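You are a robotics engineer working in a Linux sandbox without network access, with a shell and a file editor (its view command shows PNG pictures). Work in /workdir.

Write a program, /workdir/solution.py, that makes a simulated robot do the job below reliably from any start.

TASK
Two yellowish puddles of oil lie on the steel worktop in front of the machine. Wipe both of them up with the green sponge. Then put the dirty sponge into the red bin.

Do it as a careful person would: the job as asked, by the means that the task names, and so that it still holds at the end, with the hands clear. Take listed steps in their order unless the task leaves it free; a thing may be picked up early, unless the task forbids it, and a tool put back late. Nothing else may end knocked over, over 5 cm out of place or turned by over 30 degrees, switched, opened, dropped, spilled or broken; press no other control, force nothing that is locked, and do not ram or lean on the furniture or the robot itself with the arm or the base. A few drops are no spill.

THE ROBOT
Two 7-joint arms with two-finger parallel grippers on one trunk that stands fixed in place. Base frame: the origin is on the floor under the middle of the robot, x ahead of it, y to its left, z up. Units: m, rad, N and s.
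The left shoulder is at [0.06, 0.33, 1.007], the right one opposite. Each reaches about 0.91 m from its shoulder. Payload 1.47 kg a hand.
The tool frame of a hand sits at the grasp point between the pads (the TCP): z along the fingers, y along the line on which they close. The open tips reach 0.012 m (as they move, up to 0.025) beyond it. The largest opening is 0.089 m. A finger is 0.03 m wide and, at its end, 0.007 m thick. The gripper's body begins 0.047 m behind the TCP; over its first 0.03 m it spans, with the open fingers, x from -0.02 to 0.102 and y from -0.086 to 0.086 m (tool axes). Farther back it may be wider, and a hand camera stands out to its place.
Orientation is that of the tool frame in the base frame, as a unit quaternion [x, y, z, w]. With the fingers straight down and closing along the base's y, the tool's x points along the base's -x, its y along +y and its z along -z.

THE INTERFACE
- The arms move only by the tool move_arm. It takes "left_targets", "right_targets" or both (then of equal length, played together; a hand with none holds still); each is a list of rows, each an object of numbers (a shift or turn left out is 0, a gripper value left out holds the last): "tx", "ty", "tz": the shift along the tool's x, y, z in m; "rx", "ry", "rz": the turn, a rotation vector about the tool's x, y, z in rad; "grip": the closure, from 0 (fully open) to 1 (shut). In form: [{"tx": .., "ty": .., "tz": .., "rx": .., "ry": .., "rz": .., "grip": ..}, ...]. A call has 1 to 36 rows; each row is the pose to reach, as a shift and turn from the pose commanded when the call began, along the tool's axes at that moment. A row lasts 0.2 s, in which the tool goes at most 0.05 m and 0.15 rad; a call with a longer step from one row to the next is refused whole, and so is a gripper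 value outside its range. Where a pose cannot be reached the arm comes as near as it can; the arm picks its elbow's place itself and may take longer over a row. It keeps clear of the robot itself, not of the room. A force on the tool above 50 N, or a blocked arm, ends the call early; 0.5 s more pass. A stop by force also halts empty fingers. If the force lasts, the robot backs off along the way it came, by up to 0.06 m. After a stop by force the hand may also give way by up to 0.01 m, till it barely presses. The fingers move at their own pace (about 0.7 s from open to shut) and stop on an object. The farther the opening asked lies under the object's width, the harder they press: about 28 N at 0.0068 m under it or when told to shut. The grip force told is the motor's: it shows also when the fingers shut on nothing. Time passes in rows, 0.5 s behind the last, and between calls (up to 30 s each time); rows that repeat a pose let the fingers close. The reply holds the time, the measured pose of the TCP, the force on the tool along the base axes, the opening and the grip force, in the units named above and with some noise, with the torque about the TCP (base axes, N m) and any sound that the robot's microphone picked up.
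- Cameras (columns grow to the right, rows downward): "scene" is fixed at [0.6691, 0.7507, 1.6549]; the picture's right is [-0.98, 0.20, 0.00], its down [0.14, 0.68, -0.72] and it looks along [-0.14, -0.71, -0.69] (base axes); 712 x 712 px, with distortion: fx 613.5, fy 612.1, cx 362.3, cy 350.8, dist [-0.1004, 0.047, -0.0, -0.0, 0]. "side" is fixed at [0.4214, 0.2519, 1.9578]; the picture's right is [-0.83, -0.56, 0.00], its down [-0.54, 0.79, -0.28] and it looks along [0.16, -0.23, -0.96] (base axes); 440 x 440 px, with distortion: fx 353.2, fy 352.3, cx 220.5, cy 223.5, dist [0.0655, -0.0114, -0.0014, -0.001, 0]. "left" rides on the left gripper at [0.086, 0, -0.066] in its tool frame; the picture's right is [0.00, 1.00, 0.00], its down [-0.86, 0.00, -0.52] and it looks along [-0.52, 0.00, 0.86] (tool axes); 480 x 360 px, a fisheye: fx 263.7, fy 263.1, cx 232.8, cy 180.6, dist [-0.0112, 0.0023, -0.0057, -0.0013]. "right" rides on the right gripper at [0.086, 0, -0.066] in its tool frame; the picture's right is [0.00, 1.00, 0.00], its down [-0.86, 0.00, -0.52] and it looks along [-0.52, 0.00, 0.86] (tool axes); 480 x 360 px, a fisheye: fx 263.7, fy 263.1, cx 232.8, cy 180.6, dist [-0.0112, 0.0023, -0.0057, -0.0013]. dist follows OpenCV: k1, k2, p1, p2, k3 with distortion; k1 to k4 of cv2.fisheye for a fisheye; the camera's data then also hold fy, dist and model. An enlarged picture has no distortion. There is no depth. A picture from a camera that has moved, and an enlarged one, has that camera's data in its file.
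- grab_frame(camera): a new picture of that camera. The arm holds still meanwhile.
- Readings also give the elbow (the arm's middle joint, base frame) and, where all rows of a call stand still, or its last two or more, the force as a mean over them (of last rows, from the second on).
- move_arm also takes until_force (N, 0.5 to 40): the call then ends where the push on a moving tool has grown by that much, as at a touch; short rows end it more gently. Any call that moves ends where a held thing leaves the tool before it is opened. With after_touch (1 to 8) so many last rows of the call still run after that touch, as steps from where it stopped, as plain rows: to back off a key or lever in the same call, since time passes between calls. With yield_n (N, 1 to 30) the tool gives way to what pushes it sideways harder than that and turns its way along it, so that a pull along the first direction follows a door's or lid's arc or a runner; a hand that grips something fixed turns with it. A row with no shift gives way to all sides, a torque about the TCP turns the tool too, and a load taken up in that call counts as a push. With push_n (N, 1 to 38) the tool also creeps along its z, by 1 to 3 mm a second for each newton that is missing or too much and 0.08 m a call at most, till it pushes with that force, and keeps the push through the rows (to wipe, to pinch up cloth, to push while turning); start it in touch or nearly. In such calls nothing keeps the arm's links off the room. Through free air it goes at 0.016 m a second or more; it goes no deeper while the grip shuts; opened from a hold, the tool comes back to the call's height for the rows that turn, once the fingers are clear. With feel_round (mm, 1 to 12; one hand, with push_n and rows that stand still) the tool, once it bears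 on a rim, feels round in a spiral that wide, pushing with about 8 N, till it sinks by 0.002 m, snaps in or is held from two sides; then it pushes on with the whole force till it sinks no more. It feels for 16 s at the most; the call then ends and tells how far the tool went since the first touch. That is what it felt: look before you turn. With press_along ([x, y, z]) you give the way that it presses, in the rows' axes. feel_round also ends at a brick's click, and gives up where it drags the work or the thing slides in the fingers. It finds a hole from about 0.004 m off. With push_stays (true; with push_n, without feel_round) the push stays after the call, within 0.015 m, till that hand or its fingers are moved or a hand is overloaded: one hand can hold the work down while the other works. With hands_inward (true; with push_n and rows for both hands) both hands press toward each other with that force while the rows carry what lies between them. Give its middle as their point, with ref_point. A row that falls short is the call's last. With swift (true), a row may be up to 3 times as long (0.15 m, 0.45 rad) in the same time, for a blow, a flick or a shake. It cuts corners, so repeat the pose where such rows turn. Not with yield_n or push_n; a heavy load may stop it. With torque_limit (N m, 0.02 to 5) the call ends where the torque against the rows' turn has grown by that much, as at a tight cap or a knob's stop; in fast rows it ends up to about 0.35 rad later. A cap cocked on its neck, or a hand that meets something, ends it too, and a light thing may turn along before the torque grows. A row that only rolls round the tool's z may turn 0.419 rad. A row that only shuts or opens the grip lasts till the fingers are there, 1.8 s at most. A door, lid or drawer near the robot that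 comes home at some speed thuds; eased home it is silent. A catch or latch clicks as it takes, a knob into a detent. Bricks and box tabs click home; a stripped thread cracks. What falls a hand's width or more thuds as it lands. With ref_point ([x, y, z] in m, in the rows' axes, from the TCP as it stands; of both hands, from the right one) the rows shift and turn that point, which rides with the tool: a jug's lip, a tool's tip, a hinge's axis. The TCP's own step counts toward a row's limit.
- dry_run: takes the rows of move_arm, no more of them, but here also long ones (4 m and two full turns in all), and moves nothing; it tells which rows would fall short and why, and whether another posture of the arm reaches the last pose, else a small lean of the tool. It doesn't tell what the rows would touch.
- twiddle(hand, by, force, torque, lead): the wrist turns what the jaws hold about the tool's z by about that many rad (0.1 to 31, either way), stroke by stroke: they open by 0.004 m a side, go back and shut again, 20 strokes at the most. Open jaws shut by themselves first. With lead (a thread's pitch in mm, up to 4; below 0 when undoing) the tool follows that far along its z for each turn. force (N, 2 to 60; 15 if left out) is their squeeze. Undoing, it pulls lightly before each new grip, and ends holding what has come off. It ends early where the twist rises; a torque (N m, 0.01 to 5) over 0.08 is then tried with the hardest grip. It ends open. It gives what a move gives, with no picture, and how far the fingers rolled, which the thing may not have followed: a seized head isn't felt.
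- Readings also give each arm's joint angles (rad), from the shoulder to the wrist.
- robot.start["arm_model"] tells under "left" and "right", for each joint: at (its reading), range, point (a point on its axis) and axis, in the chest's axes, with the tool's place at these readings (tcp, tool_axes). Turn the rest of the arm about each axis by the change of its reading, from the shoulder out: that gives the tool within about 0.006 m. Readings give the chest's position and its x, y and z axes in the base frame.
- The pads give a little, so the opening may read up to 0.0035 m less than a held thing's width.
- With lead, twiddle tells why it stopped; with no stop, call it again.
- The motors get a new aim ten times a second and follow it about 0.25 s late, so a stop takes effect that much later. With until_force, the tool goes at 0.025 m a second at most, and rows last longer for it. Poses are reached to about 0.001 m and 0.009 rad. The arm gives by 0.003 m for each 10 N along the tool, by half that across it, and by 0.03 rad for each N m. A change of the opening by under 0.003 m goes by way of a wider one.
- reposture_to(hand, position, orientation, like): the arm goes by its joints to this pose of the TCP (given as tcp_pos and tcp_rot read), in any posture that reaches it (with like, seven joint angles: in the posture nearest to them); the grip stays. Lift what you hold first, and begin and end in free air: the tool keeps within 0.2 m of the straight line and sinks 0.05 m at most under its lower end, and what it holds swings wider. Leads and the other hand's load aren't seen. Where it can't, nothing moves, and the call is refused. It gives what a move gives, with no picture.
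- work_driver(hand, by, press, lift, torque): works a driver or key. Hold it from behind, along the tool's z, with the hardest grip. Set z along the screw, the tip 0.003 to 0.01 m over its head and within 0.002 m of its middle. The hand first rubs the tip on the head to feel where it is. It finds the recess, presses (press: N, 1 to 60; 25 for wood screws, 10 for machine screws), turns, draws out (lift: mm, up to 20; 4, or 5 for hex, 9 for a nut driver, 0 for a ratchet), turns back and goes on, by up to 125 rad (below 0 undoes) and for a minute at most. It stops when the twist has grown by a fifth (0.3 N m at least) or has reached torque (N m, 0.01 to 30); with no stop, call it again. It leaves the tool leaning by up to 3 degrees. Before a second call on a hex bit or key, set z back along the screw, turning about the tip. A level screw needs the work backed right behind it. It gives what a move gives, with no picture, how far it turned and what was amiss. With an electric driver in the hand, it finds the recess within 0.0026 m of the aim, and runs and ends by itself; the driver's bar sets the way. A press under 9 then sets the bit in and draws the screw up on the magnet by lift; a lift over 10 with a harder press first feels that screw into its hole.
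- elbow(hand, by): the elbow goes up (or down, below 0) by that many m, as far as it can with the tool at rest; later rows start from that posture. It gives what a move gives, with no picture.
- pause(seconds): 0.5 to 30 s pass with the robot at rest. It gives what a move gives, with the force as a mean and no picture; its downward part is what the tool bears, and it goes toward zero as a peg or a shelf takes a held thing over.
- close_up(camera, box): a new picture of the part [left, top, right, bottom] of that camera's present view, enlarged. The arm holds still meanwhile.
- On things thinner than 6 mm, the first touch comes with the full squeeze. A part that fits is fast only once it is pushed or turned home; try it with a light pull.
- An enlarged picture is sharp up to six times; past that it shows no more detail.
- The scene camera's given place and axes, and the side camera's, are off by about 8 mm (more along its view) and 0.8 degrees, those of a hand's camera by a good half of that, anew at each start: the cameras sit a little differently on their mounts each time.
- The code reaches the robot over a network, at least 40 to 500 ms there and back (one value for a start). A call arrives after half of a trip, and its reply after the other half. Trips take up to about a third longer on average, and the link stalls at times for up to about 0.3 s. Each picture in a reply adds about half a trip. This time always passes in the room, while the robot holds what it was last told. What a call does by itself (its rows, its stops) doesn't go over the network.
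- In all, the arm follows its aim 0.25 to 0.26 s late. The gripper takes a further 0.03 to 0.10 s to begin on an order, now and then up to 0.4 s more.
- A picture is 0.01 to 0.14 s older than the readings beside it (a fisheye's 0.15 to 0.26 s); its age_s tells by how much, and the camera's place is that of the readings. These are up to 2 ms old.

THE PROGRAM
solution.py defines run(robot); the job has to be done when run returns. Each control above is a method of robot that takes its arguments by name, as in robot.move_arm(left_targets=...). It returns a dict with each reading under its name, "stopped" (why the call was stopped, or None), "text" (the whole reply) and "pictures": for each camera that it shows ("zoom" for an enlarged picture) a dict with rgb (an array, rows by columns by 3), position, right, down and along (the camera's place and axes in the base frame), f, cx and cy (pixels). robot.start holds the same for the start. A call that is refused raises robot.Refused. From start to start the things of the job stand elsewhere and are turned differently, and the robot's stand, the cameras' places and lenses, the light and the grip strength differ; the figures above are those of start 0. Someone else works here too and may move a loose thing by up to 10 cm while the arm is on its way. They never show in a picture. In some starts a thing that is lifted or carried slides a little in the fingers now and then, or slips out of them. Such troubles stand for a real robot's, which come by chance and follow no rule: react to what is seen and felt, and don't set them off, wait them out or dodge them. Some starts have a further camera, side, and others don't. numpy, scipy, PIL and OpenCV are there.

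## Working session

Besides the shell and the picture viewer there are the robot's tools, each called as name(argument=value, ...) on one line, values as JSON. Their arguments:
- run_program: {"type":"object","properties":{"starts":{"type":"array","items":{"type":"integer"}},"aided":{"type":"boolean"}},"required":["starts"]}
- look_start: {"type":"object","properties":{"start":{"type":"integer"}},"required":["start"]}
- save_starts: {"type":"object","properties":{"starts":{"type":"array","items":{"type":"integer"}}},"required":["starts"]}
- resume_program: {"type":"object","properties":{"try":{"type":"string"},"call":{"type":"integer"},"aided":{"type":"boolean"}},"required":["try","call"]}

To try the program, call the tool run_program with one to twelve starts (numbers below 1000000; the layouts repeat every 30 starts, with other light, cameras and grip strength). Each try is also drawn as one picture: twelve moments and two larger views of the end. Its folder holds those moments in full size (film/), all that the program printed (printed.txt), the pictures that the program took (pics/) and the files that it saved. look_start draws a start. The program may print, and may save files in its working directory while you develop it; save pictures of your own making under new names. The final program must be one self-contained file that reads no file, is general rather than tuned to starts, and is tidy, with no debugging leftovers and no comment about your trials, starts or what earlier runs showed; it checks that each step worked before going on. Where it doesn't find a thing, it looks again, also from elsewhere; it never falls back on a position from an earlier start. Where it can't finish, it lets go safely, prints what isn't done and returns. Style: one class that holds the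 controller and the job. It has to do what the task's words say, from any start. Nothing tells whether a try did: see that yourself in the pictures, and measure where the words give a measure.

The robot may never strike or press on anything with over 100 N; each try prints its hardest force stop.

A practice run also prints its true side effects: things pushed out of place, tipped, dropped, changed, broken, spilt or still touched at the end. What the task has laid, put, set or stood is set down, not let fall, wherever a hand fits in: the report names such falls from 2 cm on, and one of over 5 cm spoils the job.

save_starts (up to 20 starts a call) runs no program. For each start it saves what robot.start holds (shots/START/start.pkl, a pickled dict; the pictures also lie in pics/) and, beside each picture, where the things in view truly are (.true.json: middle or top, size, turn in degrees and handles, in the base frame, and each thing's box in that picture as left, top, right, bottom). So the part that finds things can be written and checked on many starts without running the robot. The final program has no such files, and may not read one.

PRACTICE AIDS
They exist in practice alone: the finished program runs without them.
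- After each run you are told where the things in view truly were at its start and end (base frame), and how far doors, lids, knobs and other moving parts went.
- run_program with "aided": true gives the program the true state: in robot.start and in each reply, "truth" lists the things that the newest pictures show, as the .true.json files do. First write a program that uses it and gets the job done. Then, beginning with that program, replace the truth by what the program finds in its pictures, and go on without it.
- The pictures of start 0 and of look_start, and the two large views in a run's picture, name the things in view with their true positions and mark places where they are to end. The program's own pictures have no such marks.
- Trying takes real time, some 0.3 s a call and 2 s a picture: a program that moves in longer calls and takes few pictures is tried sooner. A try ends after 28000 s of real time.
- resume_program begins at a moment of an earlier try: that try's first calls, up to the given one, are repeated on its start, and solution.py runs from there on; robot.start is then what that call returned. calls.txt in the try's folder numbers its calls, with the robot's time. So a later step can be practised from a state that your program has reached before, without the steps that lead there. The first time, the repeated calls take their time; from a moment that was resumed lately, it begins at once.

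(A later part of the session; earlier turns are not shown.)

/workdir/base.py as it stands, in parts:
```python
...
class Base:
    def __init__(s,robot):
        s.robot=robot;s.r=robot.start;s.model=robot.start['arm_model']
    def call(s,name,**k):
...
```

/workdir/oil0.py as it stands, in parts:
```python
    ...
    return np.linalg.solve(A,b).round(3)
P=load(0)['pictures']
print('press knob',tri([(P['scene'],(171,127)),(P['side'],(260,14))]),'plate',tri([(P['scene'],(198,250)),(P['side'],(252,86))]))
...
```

```bash
cd /workdir; cat > job.py <<'E'
"""Wipe the oil off the worktop with the sponge, then set the sponge down in the red bin.

The left arm wipes and leaves the sponge on the wiped place; the right arm takes it to the bin.
A tool pose is [x, y, z, yaw, lean_x, lean_y]: the TCP, the heading of the hand's camera side and
the angles by which the fingers lean from straight down. A thing's place is [x, y, yaw].
"""
import cv2
import numpy as np
from scipy.optimize import least_squares
from scipy.spatial.transform import Rotation

BENCH_HEIGHT = 0.82                  # nominal; refined by touch at every pick
SPONGE = np.array([0.090, 0.060, 0.032])
BIN_RIM = np.array([0.234, 0.149])
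BIN_FOOT = np.array([0.220, 0.137])
BIN_MOUTH = np.array([0.210, 0.140])
BIN_HEIGHT = 0.122
BIN_FLOOR = 0.004

OPEN, RELEASE, HOLD = 0.089, 0.070, 0.045    # finger openings; a harder squeeze pinches the foam out
WIPE_TILT = np.radians(25)
WIPE_FORCE = 5.0
WIPE_SPEED = 0.04
WIPE_PASSES = 4
HOVER = 0.09
MAX_STRETCH = 0.638                  # shoulder to wrist, a little short of the straight arm
ROW_TIME = 0.2
MAP_CELL = 0.002


class SpongeJob:
    def __init__(self, robot):
        self.robot = robot
        self.state = robot.start
        self.start_pictures = robot.start["pictures"]
        self.fixed_cameras = [c for c in self.start_pictures if c not in ("left", "right")]
        arms = robot.start["arm_model"]
        chest = np.array(robot.start["chest position"])
        self.shoulder = {h: chest + arms[h]["point"][0] for h in ("left", "right")}
        self.roll_sign = {h: np.sign(arms[h]["axis"][6][2]) for h in ("left", "right")}
        self.mount = {}              # camera -> correction of its given pose
        self.top = BENCH_HEIGHT
        self.sponge = None           # its place while it lies on the worktop
        self.bin = None
        self.bin_masks = {}          # fixed camera -> red pixels when the bin was measured
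        self.oil = []                # patches still to be wiped, as arrays of points
        self.landmarks = []          # points known to be on open worktop
        self.holder = None           # the hand that has the sponge
        self.held = None             # the sponge's centre and axes in that hand's tool frame
        self.held_mask = None        # the sponge in that hand's picture, just after the pick
        self.todo = ["wipe up the oil", "put the sponge into the bin"]

    # ------------------------------------------------------------------ geometry

    @staticmethod
    def wrap(angle, period=2 * np.pi):
        return (angle + period / 2) % period - period / 2

    @staticmethod
    def heading(yaw):
        return np.array([np.cos(yaw), np.sin(yaw)])

    @staticmethod
    def axes(poses):
        """Tool axes (as columns) of one pose or of many."""
        poses = np.asarray(poses, float)
        zero = np.zeros_like(poses[..., 3])
        lean = Rotation.from_rotvec(np.stack([poses[..., 5], -poses[..., 4], zero], -1))
        yaw = Rotation.from_rotvec(np.stack([zero, zero, poses[..., 3]], -1))
        return (lean * yaw).as_matrix() * [1, -1, -1]

    def azimuth(self, hand, point):
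        away = np.asarray(point)[:2] - self.shoulder[hand][:2]
        return np.arctan2(away[1], away[0])

    def make_pose(self, hand, position, axes, roll=0.0):
        """The pose with these axes; its yaw is counted from the arm's own direction plus roll."""
        along = axes[:, 2]
        sideways = np.hypot(along[0], along[1])
        lean = along[:2] * np.arctan2(sideways, -along[2]) / max(sideways, 1e-9)
        front = Rotation.from_rotvec([-lean[1], lean[0], 0]).apply(axes[:, 0])
        near = self.azimuth(hand, position) + roll
        return np.r_[position, near + self.wrap(np.arctan2(front[1], front[0]) - near), lean]

    def pose(self, hand):
        axes = Rotation.from_quat(self.state[f"{hand}_tcp_rot"]).as_matrix()
        roll = self.roll_sign[hand] * self.state[f"{hand}_joint angles"][6]
        return self.make_pose(hand, np.array(self.state[f"{hand}_tcp_pos"]), axes, roll)

    def backed(self, pose, distance):
        """The pose drawn back along its fingers."""
        return np.r_[pose[:3] - distance * self.axes(pose)[:, 2], pose[3:]]

    @staticmethod
    def raised(pose, height):
        return np.r_[pose[:2], pose[2] + height, pose[3:]]

    def carried(self, poses, points):
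        """Tool-frame points in the base frame, for one pose or for many."""
        poses = np.asarray(poses)
        return points @ np.swapaxes(self.axes(poses), -1, -2) + poses[..., None, :3]

    def wrist(self, hand, poses):
        """The wrist's place when it is turned toward the shoulder."""
        poses = np.asarray(poses)
        along = self.axes(poses)[..., 2]
        flange = poses[..., :3] - 0.247 * along
        inward = self.shoulder[hand] - flange
        inward = inward - (inward * along).sum(-1, keepdims=True) * along
        return flange + 0.076 * inward / np.linalg.norm(inward, axis=-1, keepdims=True)

    def overreach(self, hand, poses):
        stretch = np.linalg.norm(self.wrist(hand, poses) - self.shoulder[hand], axis=-1)
        return np.maximum(stretch - MAX_STRETCH, 0)

    @staticmethod
    def hand_points(opening):
        """Points along the outer edges of the fingers, knuckles, body, side box and camera."""
        shut = (OPEN - opening) / (OPEN - HOLD)
        finger = np.array([(0.015, 0.052, 0.012), (0.016, 0.059, -0.012), (0.016, 0.068, -0.045)])
        knuckle = np.array([(0.008, 0.074, -0.048), (0.008, 0.087, -0.072), (0.008, 0.086, -0.086)])
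        four_times = [finger + shut * np.array([0, -0.022, 0.011]),
                      knuckle + shut * np.array([0, -0.012, 0.019]),
                      np.array([(0.020, 0.050, -0.047), (0.028, 0.048, -0.120), (0.028, 0.028, -0.200)])]
        twice = [np.array([(-0.025, 0.017, -0.085), (-0.060, 0.017, -0.085), (-0.060, 0.017, -0.125),
                           (-0.040, 0.017, -0.200)]),
                 np.array([(0.040, 0.017, -0.118), (0.070, 0.017, -0.080), (0.100, 0.017, -0.062),
                           (0.113, 0.017, -0.084)])]
        edges = twice + four_times + [edge * [-1, 1, 1] for edge in four_times]
        points = np.vstack([np.linspace(a, b, int(np.linalg.norm(b - a) / 0.009) + 2)
                            for edge in edges for a, b in zip(edge, edge[1:])])
        return np.vstack([points, points * [1, -1, 1]])

    @staticmethod
    def sponge_points(centre, axes):
        """Corners and mid-edge points of the sponge, for one placement or for many."""
        grid = np.array([(a, b, c) for a in (-1, 0, 1) for b in (-1, 1) for c in (-1, 1)]) * SPONGE / 2
        return grid @ np.swapaxes(axes, -1, -2) + centre[..., None, :]

    def tool_points(self, hand):
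        if hand == self.holder:
            return np.vstack([self.hand_points(HOLD), self.sponge_points(*self.held)])
        return self.hand_points(OPEN)

    def in_bin_frame(self, points):
        """Distances from the bin's middle along its length and width, and the height over its rim."""
        cos, sin = self.heading(self.bin[2])
        x, y = points[..., 0] - self.bin[0], points[..., 1] - self.bin[1]
        return np.abs(cos * x + sin * y), np.abs(cos * y - sin * x), points[..., 2] - self.top - BIN_HEIGHT

    def gap_outside_bin(self, points):
        length, width, height = self.in_bin_frame(points)
        over = np.stack([length - BIN_RIM[0] / 2, width - BIN_RIM[1] / 2, height], -1)
        return np.linalg.norm(np.maximum(over, 0), axis=-1) + np.minimum(over.max(-1), 0)

    def gap_inside_bin(self, points):
        length, width, height = self.in_bin_frame(points)
        side = np.minimum(BIN_MOUTH[0] / 2 - length, BIN_MOUTH[1] / 2 - width)
        gap = np.where((side > 0) & (height > 0), np.hypot(side, height), np.maximum(side, height))
        return np.minimum(gap, points[..., 2] - self.top)

    def gap_beside_bin(self, hand, poses, points):
        """How far the tool's points and the wrist stay from the outside of the bin."""
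        return np.minimum(self.gap_outside_bin(self.carried(poses, points)).min(-1),
                          self.gap_outside_bin(self.wrist(hand, poses)) - 0.07)

    # ------------------------------------------------------------------ motion

    def rows(self, hand, poses):
        here = self.pose(hand)
        back = self.axes(here).T
        shifts = (poses[:, :3] - here[:3]) @ back.T
        turns = Rotation.from_matrix(back @ self.axes(poses)).as_rotvec()
        names = ("tx", "ty", "tz", "rx", "ry", "rz")
        return [dict(zip(names, map(float, row))) for row in np.hstack([shifts, turns])]

    @staticmethod
    def interpolate(waypoints, speed):
        poses = []
        for a, b in zip(waypoints, waypoints[1:]):
            steps = max(np.linalg.norm((b - a)[:3]) / (speed * ROW_TIME), np.linalg.norm((b - a)[3:]) / 0.12)
            poses.extend(np.linspace(a, b, int(steps) + 2)[1:])
        return np.array(poses)

    def move(self, hand, *waypoints, speed=0.2, **options):
        """Go through the waypoints; False if the move was stopped on the way."""
        while True:
            poses = self.interpolate([self.pose(hand), *waypoints], speed)
            last = len(poses) <= 34
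            if last:
                poses = np.vstack([poses, poses[-1], poses[-1]])
            else:
                waypoints, poses = self.split(hand, waypoints, speed)
            self.state = self.robot.move_arm(**{f"{hand}_targets": self.rows(hand, poses)}, **options)
            if self.state["stopped"] or last:
                return not self.state["stopped"]

    def set_fingers(self, hand, opening):
        self.state = self.robot.move_arm(**{f"{hand}_targets": [{"grip": 1 - opening / OPEN}]})
E
echo
```

```text
(no output)
```

```bash
cd /workdir; ls; cat job.py; nproc; free -g
```

```text
base.py
e1.py
e2.py
handview.py
job.py
lib.py
m1.png
m2.png
mont.py
oil0.py
perc0.py
perc1.py
pics
plan0.py
runs
shots
solution.py
start0
"""Wipe the oil off the worktop with the sponge, then set the sponge down in the red bin.

The left arm wipes and leaves the sponge on the wiped place; the right arm takes it to the bin.
A tool pose is [x, y, z, yaw, lean_x, lean_y]: the TCP, the heading of the hand's camera side and
the angles by which the fingers lean from straight down. A thing's place is [x, y, yaw].
"""
import cv2
import numpy as np
from scipy.optimize import least_squares
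from scipy.spatial.transform import Rotation

BENCH_HEIGHT = 0.82                  # nominal; refined by touch at every pick
SPONGE = np.array([0.090, 0.060, 0.032])
BIN_RIM = np.array([0.234, 0.149])
BIN_FOOT = np.array([0.220, 0.137])
BIN_MOUTH = np.array([0.210, 0.140])
BIN_HEIGHT = 0.122
BIN_FLOOR = 0.004

OPEN, RELEASE, HOLD = 0.089, 0.070, 0.045    # finger openings; a harder squeeze pinches the foam out
WIPE_TILT = np.radians(25)
WIPE_FORCE = 5.0
WIPE_SPEED = 0.04
WIPE_PASSES = 4
HOVER = 0.09
MAX_STRETCH = 0.638                  # shoulder to wrist, a little short of the straight arm
ROW_TIME = 0.2
MAP_CELL = 0.002


class SpongeJob:
    def __init__(self, robot):
        self.robot = robot
        self.state = robot.start
        self.start_pictures = robot.start["pictures"]
        self.fixed_cameras = [c for c in self.start_pictures if c not in ("left", "right")]
        arms = robot.start["arm_model"]
        chest = np.array(robot.start["chest position"])
        self.shoulder = {h: chest + arms[h]["point"][0] for h in ("left", "right")}
        self.roll_sign = {h: np.sign(arms[h]["axis"][6][2]) for h in ("left", "right")}
        self.mount = {}              # camera -> correction of its given pose
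        self.top = BENCH_HEIGHT
        self.sponge = None           # its place while it lies on the worktop
        self.bin = None
        self.bin_masks = {}          # fixed camera -> red pixels when the bin was measured
        self.oil = []                # patches still to be wiped, as arrays of points
        self.landmarks = []          # points known to be on open worktop
        self.holder = None           # the hand that has the sponge
        self.held = None             # the sponge's centre and axes in that hand's tool frame
        self.held_mask = None        # the sponge in that hand's picture, just after the pick
        self.todo = ["wipe up the oil", "put the sponge into the bin"]

    # ------------------------------------------------------------------ geometry

    @staticmethod
    def wrap(angle, period=2 * np.pi):
        return (angle + period / 2) % period - period / 2

    @staticmethod
    def heading(yaw):
        return np.array([np.cos(yaw), np.sin(yaw)])

    @staticmethod
    def axes(poses):
        """Tool axes (as columns) of one pose or of many."""
        poses = np.asarray(poses, float)
        zero = np.zeros_like(poses[..., 3])
        lean = Rotation.from_rotvec(np.stack([poses[..., 5], -poses[..., 4], zero], -1))
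        yaw = Rotation.from_rotvec(np.stack([zero, zero, poses[..., 3]], -1))
        return (lean * yaw).as_matrix() * [1, -1, -1]

    def azimuth(self, hand, point):
        away = np.asarray(point)[:2] - self.shoulder[hand][:2]
        return np.arctan2(away[1], away[0])

    def make_pose(self, hand, position, axes, roll=0.0):
        """The pose with these axes; its yaw is counted from the arm's own direction plus roll."""
        along = axes[:, 2]
        sideways = np.hypot(along[0], along[1])
        lean = along[:2] * np.arctan2(sideways, -along[2]) / max(sideways, 1e-9)
        front = Rotation.from_rotvec([-lean[1], lean[0], 0]).apply(axes[:, 0])
        near = self.azimuth(hand, position) + roll
        return np.r_[position, near + self.wrap(np.arctan2(front[1], front[0]) - near), lean]

    def pose(self, hand):
        axes = Rotation.from_quat(self.state[f"{hand}_tcp_rot"]).as_matrix()
        roll = self.roll_sign[hand] * self.state[f"{hand}_joint angles"][6]
        return self.make_pose(hand, np.array(self.state[f"{hand}_tcp_pos"]), axes, roll)

    def backed(self, pose, distance):
        """The pose drawn back along its fingers."""
        return np.r_[pose[:3] - distance * self.axes(pose)[:, 2], pose[3:]]

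    @staticmethod
    def raised(pose, height):
        return np.r_[pose[:2], pose[2] + height, pose[3:]]

    def carried(self, poses, points):
        """Tool-frame points in the base frame, for one pose or for many."""
        poses = np.asarray(poses)
        return points @ np.swapaxes(self.axes(poses), -1, -2) + poses[..., None, :3]

    def wrist(self, hand, poses):
        """The wrist's place when it is turned toward the shoulder."""
        poses = np.asarray(poses)
        along = self.axes(poses)[..., 2]
        flange = poses[..., :3] - 0.247 * along
        inward = self.shoulder[hand] - flange
        inward = inward - (inward * along).sum(-1, keepdims=True) * along
        return flange + 0.076 * inward / np.linalg.norm(inward, axis=-1, keepdims=True)

    def overreach(self, hand, poses):
        stretch = np.linalg.norm(self.wrist(hand, poses) - self.shoulder[hand], axis=-1)
        return np.maximum(stretch - MAX_STRETCH, 0)

    @staticmethod
    def hand_points(opening):
        """Points along the outer edges of the fingers, knuckles, body, side box and camera."""
        shut = (OPEN - opening) / (OPEN - HOLD)
        finger = np.array([(0.015, 0.052, 0.012), (0.016, 0.059, -0.012), (0.016, 0.068, -0.045)])
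        knuckle = np.array([(0.008, 0.074, -0.048), (0.008, 0.087, -0.072), (0.008, 0.086, -0.086)])
        four_times = [finger + shut * np.array([0, -0.022, 0.011]),
                      knuckle + shut * np.array([0, -0.012, 0.019]),
                      np.array([(0.020, 0.050, -0.047), (0.028, 0.048, -0.120), (0.028, 0.028, -0.200)])]
        twice = [np.array([(-0.025, 0.017, -0.085), (-0.060, 0.017, -0.085), (-0.060, 0.017, -0.125),
                           (-0.040, 0.017, -0.200)]),
                 np.array([(0.040, 0.017, -0.118), (0.070, 0.017, -0.080), (0.100, 0.017, -0.062),
                           (0.113, 0.017, -0.084)])]
        edges = twice + four_times + [edge * [-1, 1, 1] for edge in four_times]
        points = np.vstack([np.linspace(a, b, int(np.linalg.norm(b - a) / 0.009) + 2)
                            for edge in edges for a, b in zip(edge, edge[1:])])
        return np.vstack([points, points * [1, -1, 1]])

    @staticmethod
    def sponge_points(centre, axes):
        """Corners and mid-edge points of the sponge, for one placement or for many."""
        grid = np.array([(a, b, c) for a in (-1, 0, 1) for b in (-1, 1) for c in (-1, 1)]) * SPONGE / 2
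        return grid @ np.swapaxes(axes, -1, -2) + centre[..., None, :]

    def tool_points(self, hand):
        if hand == self.holder:
            return np.vstack([self.hand_points(HOLD), self.sponge_points(*self.held)])
        return self.hand_points(OPEN)

    def in_bin_frame(self, points):
        """Distances from the bin's middle along its length and width, and the height over its rim."""
        cos, sin = self.heading(self.bin[2])
        x, y = points[..., 0] - self.bin[0], points[..., 1] - self.bin[1]
        return np.abs(cos * x + sin * y), np.abs(cos * y - sin * x), points[..., 2] - self.top - BIN_HEIGHT

    def gap_outside_bin(self, points):
        length, width, height = self.in_bin_frame(points)
        over = np.stack([length - BIN_RIM[0] / 2, width - BIN_RIM[1] / 2, height], -1)
        return np.linalg.norm(np.maximum(over, 0), axis=-1) + np.minimum(over.max(-1), 0)

    def gap_inside_bin(self, points):
        length, width, height = self.in_bin_frame(points)
        side = np.minimum(BIN_MOUTH[0] / 2 - length, BIN_MOUTH[1] / 2 - width)
        gap = np.where((side > 0) & (height > 0), np.hypot(side, height), np.maximum(side, height))
        return np.minimum(gap, points[..., 2] - self.top)

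    def gap_beside_bin(self, hand, poses, points):
        """How far the tool's points and the wrist stay from the outside of the bin."""
        return np.minimum(self.gap_outside_bin(self.carried(poses, points)).min(-1),
                          self.gap_outside_bin(self.wrist(hand, poses)) - 0.07)

    # ------------------------------------------------------------------ motion

    def rows(self, hand, poses):
        here = self.pose(hand)
        back = self.axes(here).T
        shifts = (poses[:, :3] - here[:3]) @ back.T
        turns = Rotation.from_matrix(back @ self.axes(poses)).as_rotvec()
        names = ("tx", "ty", "tz", "rx", "ry", "rz")
        return [dict(zip(names, map(float, row))) for row in np.hstack([shifts, turns])]

    @staticmethod
    def interpolate(waypoints, speed):
        poses = []
        for a, b in zip(waypoints, waypoints[1:]):
            steps = max(np.linalg.norm((b - a)[:3]) / (speed * ROW_TIME), np.linalg.norm((b - a)[3:]) / 0.12)
            poses.extend(np.linspace(a, b, int(steps) + 2)[1:])
        return np.array(poses)

    def move(self, hand, *waypoints, speed=0.2, **options):
        """Go through the waypoints; False if the move was stopped on the way."""
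        while True:
            poses = self.interpolate([self.pose(hand), *waypoints], speed)
            last = len(poses) <= 34
            if last:
                poses = np.vstack([poses, poses[-1], poses[-1]])
            else:
                waypoints, poses = self.split(hand, waypoints, speed)
            self.state = self.robot.move_arm(**{f"{hand}_targets": self.rows(hand, poses)}, **options)
            if self.state["stopped"] or last:
                return not self.state["stopped"]

    def set_fingers(self, hand, opening):
        self.state = self.robot.move_arm(**{f"{hand}_targets": [{"grip": 1 - opening / OPEN}]})
2
               total        used        free      shared  buff/cache   available
Mem:               3           0           3           0           0           3
Swap:              0           0           0
```

```bash
cd /workdir; cat lib.py; echo ------; cat base.py; echo ------; cat e2.py; echo ------; cat plan0.py; echo ------; cat perc0.py; echo -----; cat oil0.py
```

```text
import pickle,json,numpy as np,cv2
def load(i): return pickle.load(open(f'/workdir/shots/{i}/start.pkl','rb'))
def truth(i):
    T={}
    for c in load(i)['pictures']:
        for t in json.load(open(f'/workdir/shots/{i}/pics/000_{c}.true.json'))['things']: T[t['name']]=t
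    return T
def loadpic(path):
    p=json.load(open(path.replace('.png','.json')))
    p['rgb']=cv2.imread(path)[:,:,::-1].copy()
    return p
def project(p,X):
    X=np.asarray(X,float)
    d=X-np.asarray(p['position'])
    x,y,z=d@np.asarray(p['right']),d@np.asarray(p['down']),d@np.asarray(p['along'])
    k=p.get('dist')
    if p.get('model')=='fisheye':
        r=np.hypot(x,y)+1e-12;t=np.arctan2(r,z);t2=t*t
        s=t*(1+t2*(k[0]+t2*(k[1]+t2*(k[2]+t2*k[3]))))/r
        a,b=x*s,y*s
    else:
        a,b=x/z,y/z
        if k is not None:
            r2=a*a+b*b;s=1+r2*(k[0]+r2*(k[1]+r2*k[4]))
            a,b=a*s+2*k[2]*a*b+k[3]*(r2+2*a*a),b*s+k[2]*(r2+2*b*b)+2*k[3]*a*b
    return np.stack([p['cx']+p['f']*a,p['cy']+p.get('fy',p['f'])*b],-1)
def top(p,z=0.82,xr=(0.35,1.15),yr=(-0.8,0.8),res=0.002):
    xs=np.arange(xr[1],xr[0],-res);ys=np.arange(yr[1],yr[0],-res)
    G=np.stack(np.broadcast_arrays(xs[:,None],ys[None,:],z),-1)
    uv=project(p,G).astype(np.float32)
    return cv2.remap(np.ascontiguousarray(p['rgb'][:,:,::-1]),uv[...,0],uv[...,1],cv2.INTER_LINEAR)
------
import numpy as np, cv2, json
from scipy.spatial.transform import Rotation as Rot
TOP=0.82
def project(p,X):
    X=np.asarray(X,float)
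    d=X-np.asarray(p['position'])
    x,y,z=d@np.asarray(p['right']),d@np.asarray(p['down']),d@np.asarray(p['along'])
    k=p.get('dist')
    if p.get('model')=='fisheye':
        r=np.hypot(x,y)+1e-12;t=np.arctan2(r,z);t2=t*t
        s=t*(1+t2*(k[0]+t2*(k[1]+t2*(k[2]+t2*k[3]))))/r
        a,b=x*s,y*s
    else:
        a,b=x/z,y/z
        if k is not None:
            r2=a*a+b*b;s=1+r2*(k[0]+r2*(k[1]+r2*k[4]))
            a,b=a*s+2*k[2]*a*b+k[3]*(r2+2*a*a),b*s+k[2]*(r2+2*b*b)+2*k[3]*a*b
    return np.stack([p['cx']+p['f']*a,p['cy']+p.get('fy',p['f'])*b],-1)
def orient(yaw,lean=(0,0)):
    return Rot.from_rotvec([lean[1],-lean[0],0])*Rot.from_euler('z',yaw)*Rot.from_euler('x',np.pi)
def heading(a): return np.array([np.cos(a),np.sin(a)])
def wrap(a): return (a+np.pi)%(2*np.pi)-np.pi
class Base:
    def __init__(s,robot):
        s.robot=robot;s.r=robot.start;s.model=robot.start['arm_model']
    def call(s,name,**k):
        r=getattr(s.robot,name)(**k)
        if 'left_tcp_pos' in r: s.r=r
        return r
    def pos(s,h): return np.array(s.r[h+'_tcp_pos'])
    def rot(s,h): return Rot.from_quat(s.r[h+'_tcp_rot'])
    def pose(s,h):
        p=s.pos(h);R=s.rot(h);z=R.apply([0,0,1])
        n=np.hypot(z[0],z[1]);lean=z[:2]*np.arctan2(n,-z[2])/max(n,1e-9)
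        x=(Rot.from_rotvec([lean[1],-lean[0],0]).inv()*R).apply([1,0,0])
        yaw=np.arctan2(x[1],x[0])
        sh=s.model[h]['point'][0]
        g=np.arctan2(p[1]-sh[1],p[0]-sh[0])+np.sign(s.model[h]['axis'][6][2])*s.r[h+'_joint angles'][6]
        return np.r_[p,g+wrap(yaw-g),lean]
    def rows(s,h,poses,grip=None):
        p,R=s.pos(h),s.rot(h).inv();out=[]
        for q in poses:
            t=R.apply(q[:3]-p);w=(R*orient(q[3],q[4:6])).as_rotvec()
            row=dict(zip(('tx','ty','tz','rx','ry','rz'),map(float,np.r_[t,w])))
            if grip is not None: row['grip']=grip
            out.append(row)
        return out
    def path(s,h,*ways,step=0.04,turn=0.12):
        a=s.pose(h);out=[]
        for b in ways:
            b=np.array(b,float);d=b-a
            n=max(1,int(np.ceil(max(np.linalg.norm(d[:3])/step,np.linalg.norm(d[3:])/turn))))
            out+=[a+d*(i+1)/n for i in range(n)];a=b
        return out
    def go(s,h,*ways,step=0.04,turn=0.12,grip=None,**k):
        P=s.path(h,*ways,step=step,turn=turn)
        while P:
            m=24 if np.abs(P[:36][-1][3]-s.pose(h)[3])>2.9 else 36
            r=s.call('move_arm',**{h+'_targets':s.rows(h,P[:m],grip)},**k);P=P[m:]
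            if r['stopped']: break
        print('go',h,np.round(s.pose(h),3),'want',np.round(ways[-1],3),'F',s.r[h+'_ft_force'],'T',s.r[h+'_torque'],'w',s.r[h+'_width'],s.r[h+'_grasp_force'],'stop',r['stopped'],'pics',list(r.get('pictures',{})),'t',s.r['time'])
        return r
    def grip(s,h,g):
        r=s.call('move_arm',**{h+'_targets':[{'grip':g}]})
        print('grip',g,s.r[h+'_width'],s.r[h+'_grasp_force'],s.r[h+'_ft_force'])
        return r
    def zoom(s,pts,cam='scene',pad=10):
        uv=project(s.robot.start['pictures'][cam],pts);c=(uv.min(0)+uv.max(0))/2;h=np.ptp(uv,axis=0).max()/2+pad
        return s.call('close_up',camera=cam,box=[int(c[0]-h),int(c[1]-h),int(c[0]+h),int(c[1]+h)])
    def truth(s,name):
        r=s.call('grab_frame',camera='scene')
        T=r['truth']
        if isinstance(T,dict): T=T['things']
        for t in T:
            if t['name']==name: return t
------
def run(robot):
    s=Base(robot);h='left'
    t=s.truth('sponge');c=np.array(t['corners'])
    e=max([c[1,:2]-c[0,:2],c[2,:2]-c[1,:2]],key=np.linalg.norm);yaw=(np.arctan2(e[1],e[0])+np.pi/2)%np.pi-np.pi/2
    C=np.array(t['centre']);al=np.radians(20);lean=al*heading(yaw)
    s.go(h,[C[0],C[1],1.0,yaw,*lean],[C[0],C[1],0.90,yaw,*lean])
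    s.go(h,[C[0],C[1],0.851,yaw,*lean],step=0.02)
    box=C+np.array([[-.08,-.08,0],[.08,.08,.05],[.08,-.08,0],[-.08,.08,0]])
    s.grip(h,0.5)
    s.go(h,[C[0],C[1],0.90,yaw,*lean],step=0.02);s.zoom(box);print(s.truth('sponge'))
    P=np.array([0.685,0.115]);yaw=-0.33;lean=al*heading(yaw)
    pb=np.array([[0.55,-0.05,0.82],[0.77,0.2,0.82],[0.55,0.2,0.82],[0.77,-0.05,0.82]])
    def look():
        q=s.pose(h);q[2]=0.9
        s.go(h,q,[0.68,0.36,0.93,yaw,*lean]);s.zoom(pb)
    s.zoom(pb)
    s.go(h,[*P,0.87,yaw,*lean]);s.call('grab_frame',camera='left')
    s.go(h,[*P,0.84,yaw,*lean],step=0.005,until_force=2)
    for i in range(5):
        q=s.pose(h);q[2]-=0.002
        s.go(h,q,q,q)
        if s.r[h+'_ft_force'][2]>6: break
    z=s.pos(h)[2]
    s.call('pause',seconds=3);print(s.r['left_ft_force'],s.r['left_torque'])
    s.zoom(pb);print(s.truth('sponge'))
    look();s.call('grab_frame',camera='left')
    for k in range(2):
        s.go(h,[P[0],P[1]+0.07,0.88,yaw,*lean]);s.go(h,[P[0],P[1]+0.07,z,yaw,*lean],step=0.01)
        s.go(h,[P[0],P[1]-0.05,z,yaw,*lean],step=0.008);s.zoom(pb);s.call('grab_frame',camera='left')
        look()
    s.call('grab_frame',camera='left')
------
from lib import *
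from scipy.spatial.transform import Rotation as Rot
import time
TOP=0.82
def chain(pts,step=0.006):
    pts=np.array(pts,float);out=[]
    for a,b in zip(pts[:-1],pts[1:]):
        n=int(np.ceil(np.linalg.norm(b-a)/step));out+=[a+(b-a)*i/n for i in range(n)]
    return np.array(out+[pts[-1]])
def hand_points():
    P=[]
    for sy in(1,-1):
        for sx in(1,-1):
            P.append(chain([(sx*.016,sy*.042,.022),(sx*.016,sy*.05,-.01),(sx*.016,sy*.062,-.04)],.01))
            P.append(chain([(sx*.008,sy*.062,-.036),(sx*.008,sy*.082,-.058),(sx*.008,sy*.082,-.07)]))
            P.append(chain([(sx*.02,sy*.05,-.047),(sx*.028,sy*.048,-.12),(sx*.028,sy*.028,-.2)],.012))
        P.append(chain([(-.025,sy*.017,-.085),(-.06,sy*.017,-.085),(-.06,sy*.017,-.125),(-.04,sy*.017,-.2)]))
        P.append(chain([(.04,sy*.017,-.118),(.07,sy*.017,-.08),(.1,sy*.017,-.062),(.113,sy*.017,-.084)],.008))
    return np.vstack(P)
HP=hand_points();print(len(HP))
def orient(Q):
    Q=np.atleast_2d(Q)
    return (Rot.from_rotvec(np.c_[Q[:,5],-Q[:,4],0*Q[:,4]])*Rot.from_euler('z',Q[:,3:4])*Rot.from_euler('x',np.pi)).as_matrix()
def stretch(p,R,sh):
    d=p-.247*R[:,:,2]-sh;ax=(d*R[:,:,2]).sum(1);rad=np.sqrt(np.maximum((d*d).sum(1)-ax*ax,0))
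    return np.hypot(ax,rad-.076)
def clear(X,b):
    c,s=np.cos(b[2]),np.sin(b[2]);dx=X[...,0]-b[0];dy=X[...,1]-b[1]
    ins=np.minimum(.105-np.abs(c*dx+s*dy),.070-np.abs(c*dy-s*dx));up=X[...,2]-TOP-.125
    return np.minimum(np.where((ins>0)&(up>0),np.hypot(ins,up),np.maximum(ins,up)),X[...,2]-TOP)
def cost(V,b,sh,C=0.008,info=False):
    R=orient(V);p=V[:,:3];al,d,f=V[:,6],V[:,7],V[:,8]
    ex=np.c_[np.cos(al),0*al,np.sin(al)];dn=np.c_[-np.sin(al),0*al,np.cos(al)];ey=np.array([0,1.,0])
    c=ex*d[:,None]+dn*0.019
    S=np.stack([c+a*.045*ex+bb*.03*ey+k*.016*dn for a in(-1,0,1) for bb in(-1,1) for k in(-1,1)],1)
    H=np.einsum('nij,kj->nki',R,HP)+p[:,None];S=np.einsum('nij,nkj->nki',R,S)+p[:,None]
    back=np.c_[-V[:,4:6]*f[:,None],np.ones(len(V))]
    low=S[...,2].min(1)-TOP-.005;rise=.125+.012-low
    hc=np.min([clear(H+back[:,None]*t,b).min(1) for t in(0,.02,.045,.075)],0)
    sc=np.min([clear(S+back[:,None]*(t*rise)[:,None,None],b).min(1) for t in(0,.4,.7,.85)],0)
    st=np.maximum(stretch(p,R,sh),stretch(p+back*rise[:,None],R,sh))
    drop=S[...,2].mean(1)-TOP-.005-.016
    J=drop+5*np.maximum(C-hc,0)+3*np.maximum(.004-sc,0)+10*np.maximum(st-.64,0)+.002*np.abs(al-.3)+.05*np.abs(d)
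    if info: return dict(drop=drop[0],low=low[0],hc=hc[0],sc=sc[0],st=st[0])
    return J
def plan(b,sh,C=.008,amax=.8,dmax=.02):
    rng=np.random.default_rng(0);res=[]
    lo=np.array([0,-1,0,-9,-1,-1,0,-dmax,0]);hi=np.array([2,1,2,9,1,1,amax,dmax,1.3])
    for yaw in b[2]+np.arange(4)*np.pi/2:
        m=np.array([b[0],b[1],TOP+.06,yaw,.2*(b[0]>.75),0,.3,0,.5]);Cv=np.diag(np.array([.03,.03,.015,.3,.2,.2,.2,.01,.3])**2)
        for it in range(40):
            V=np.clip(rng.multivariate_normal(m,Cv,120),lo,hi);J=cost(V,b,sh,C);E=V[np.argsort(J)[:20]]
            Cv=.6*Cv+.4*(E-m).T@(E-m)/20;m=E.mean(0)
        res.append((cost(m[None],b,sh,C)[0],m))
    return res
if __name__=='__main__':
  for i in range(20):
    T=truth(i)['reject bin'];b=np.array([*T['centre'][:2],np.radians(T['yaw']+90)]);sh=np.array([.06,-.33,1.007])
    t=time.time();res=plan(b,sh);J,m=min(res,key=lambda r:r[0])
    print(i,b.round(2),'J',[round(r[0],3) for r in res],'yaw %.0f lean'%np.degrees((m[3]+np.pi)%(2*np.pi)-np.pi),np.degrees(m[4:6]).round(),'al %.0f d %.3f f %.1f'%(np.degrees(m[6]),m[7],m[8]),{k:round(float(v),3) for k,v in cost(m[None],b,sh,info=True).items()},round(time.time()-t,1))
------
from lib import *
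from scipy.optimize import least_squares
from mont import mont
TOP=.82
def rays(p,uv):
    uv=np.asarray(uv,float).reshape(-1,1,2);K=np.array([[p['f'],0,p['cx']],[0,p.get('fy',p['f']),p['cy']],[0,0,1]])
    k=np.array(p.get('dist',np.zeros(5)),float)
    ab=(cv2.fisheye.undistortPoints if p.get('model')=='fisheye' else cv2.undistortPoints)(uv,K,k).reshape(-1,2)
    d=np.c_[ab,np.ones(len(ab))]@np.array([p['right'],p['down'],p['along']])
    return d/np.linalg.norm(d,axis=1,keepdims=True)
def mask(p,col):
    r,g,b=cv2.GaussianBlur(p['rgb'].astype(np.float32),(0,0),.7).transpose(2,0,1)
    m=(r>1.4*g+6)&(r>1.3*b+6) if col=='r' else (g>1.17*r+3)&(g>1.12*b+3)
    return cv2.morphologyEx(m.astype(np.uint8),cv2.MORPH_OPEN,np.ones((2,2)))
ANG=np.linspace(0,2*np.pi,72,endpoint=False);DIR=np.c_[np.cos(ANG),np.sin(ANG)]
def corners(size,rad):
    a=np.radians([0,30,60,90])
    return np.array([(sx*(size[0]/2-rad+rad*np.cos(t)),sy*(size[1]/2-rad+rad*np.sin(t)),z) for sx in(1,-1) for sy in(1,-1) for t in a for z in(0,size[2])])
def fit(p,uv,size,rad,free=False):
    d=rays(p,uv);ax=d.mean(0);ax/=np.linalg.norm(ax);u=np.cross(ax,[1,0,0]);u/=np.linalg.norm(u);B=np.array([u,np.cross(ax,u),ax])
    def sup(d):
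        e=d@B.T;return (e[:,:2]/e[:,2:]@DIR.T).max(0)
    o=np.array(p['position']);h=sup(d);C=corners(size,rad);dist=(TOP+size[2]/2-o[2])/ax[2];c0=o+ax*dist
    def res(v):
        c,s=np.cos(v[2]),np.sin(v[2]);X=C@np.array([[c,s,0],[-s,c,0],[0,0,1]])+[v[0],v[1],TOP+(v[3] if free else 0)]
        return (sup(X-o)-h)*dist
    r=min((least_squares(res,[*c0[:2],a]+[0]*free,loss='cauchy',f_scale=.002) for a in np.arange(4)*np.pi/4),key=lambda r:r.cost)
    return r.x,np.sqrt(np.mean(r.fun**2)),r.fun.mean()
if __name__=='__main__':
  E={};ims=[]
  for i in range(20):
    s=load(i);T=truth(i)
    for c,p in s['pictures'].items():
        line=f'{i} {c:6s}'
        vis=p['rgb'][:,:,::-1].copy()
        for name,col,size,rad in(('sponge','g',(.09,.06,.032),.008),('reject bin','r',(.235,.15,.125),.006)):
            m=mask(p,col);n,L,st,_=cv2.connectedComponentsWithStats(m);t=T[name];uv=project(p,t['centre']).round().astype(int)
            for k in cv2.findContours(m,0,1)[0]: cv2.polylines(vis,[k],1,(0,255,255) if col=='r' else (255,0,255))
            if not(0<=uv[0]<m.shape[1] and 0<=uv[1]<m.shape[0]) or not L[uv[1],uv[0]]: line+=' '*44;continue
            k=max(cv2.findContours((L==L[uv[1],uv[0]]).astype(np.uint8),0,1)[0],key=len)[:,0]
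            v,rms,mean=fit(p,k,size,rad)
            if name=='sponge':
                cc=np.array(t['corners']);e=max([cc[1,:2]-cc[0,:2],cc[2,:2]-cc[1,:2]],key=np.linalg.norm);ty=np.arctan2(e[1],e[0])
            else: ty=np.radians(t['yaw']+90)
            e=[*(1000*(v[:2]-t['centre'][:2])),np.degrees((v[2]-ty+np.pi/2)%np.pi-np.pi/2),rms*1000,mean*1000]
            line+=' | %s %5.1f %5.1f %5.1f rms %4.1f m %4.1f'%(col,*e)
        print(line)
        if c in('left','right') and i<10: ims.append(vis)
  mont(ims,'m1.png',4,480)
-----
from perc0 import *
def tri(obs):
    A=0;b=0
    for p,uv in obs:
        d=rays(p,[uv])[0];M=np.eye(3)-np.outer(d,d);A=A+M;b=b+M@p['position']
    return np.linalg.solve(A,b).round(3)
P=load(0)['pictures']
print('press knob',tri([(P['scene'],(171,127)),(P['side'],(260,14))]),'plate',tri([(P['scene'],(198,250)),(P['side'],(252,86))]))
print('post foot',tri([(P['scene'],(147,634)),(P['side'],(94,266))]))
RES=.002
def find_oil(p,dbg=None):
    xs=np.arange(.35,1.0,RES);ys=np.arange(-.6,.6,RES)
    G=np.stack(np.broadcast_arrays(xs[:,None],ys[None,:],TOP),-1);uv=project(p,G).astype(np.float32)
    im=cv2.remap(cv2.GaussianBlur(p['rgb'],(0,0),.8),uv[...,0],uv[...,1],cv2.INTER_LINEAR)
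    L=np.log(im.astype(np.float32)+8)
    bg=np.log(cv2.medianBlur(im,75).astype(np.float32)+8)
    D=cv2.GaussianBlur(L-bg,(0,0),.8);yel=(D[...,0]+D[...,1])/2-D[...,2];red=D[...,0]-D[...,1]
    steel=(np.ptp(bg,axis=2)<.2)&(bg.min(2)>np.log(100))
    m=(yel>.05)&steel&(D[...,1]>-.5)
    n,lab,st,ce=cv2.connectedComponentsWithStats(cv2.morphologyEx(m.astype(np.uint8),cv2.MORPH_CLOSE,np.ones((5,5))))
    out=[]
    for k in range(1,n):
        if st[k,4]<12: continue
        b=(lab==k).astype(np.uint8);ring=(cv2.dilate(b,np.ones((15,15)))>cv2.dilate(b,np.ones((7,7))))
        plain=((np.abs(yel)<.04)&(np.abs(red)<.04)&(np.abs(D[...,1])<.25))[ring].mean()
        s=b>0
        out.append((G[s][:,:2].mean(0).round(3),st[k,4],round(float(np.median(yel[s])),2),round(float(np.median(red[s])),2),round(float(np.median(D[...,1][s])),2),round(plain,2)))
    return out,im,m
if __name__=='__main__':
  for i in range(20):
    for c,p in load(i)['pictures'].items():
        o,im,m=find_oil(p)
        print(i,c,' | '.join('%.3f %.3f a%d y%.2f r%.2f g%.2f p%.2f'%(*x[0],*x[1:]) for x in o if x[-1]>.5))
```

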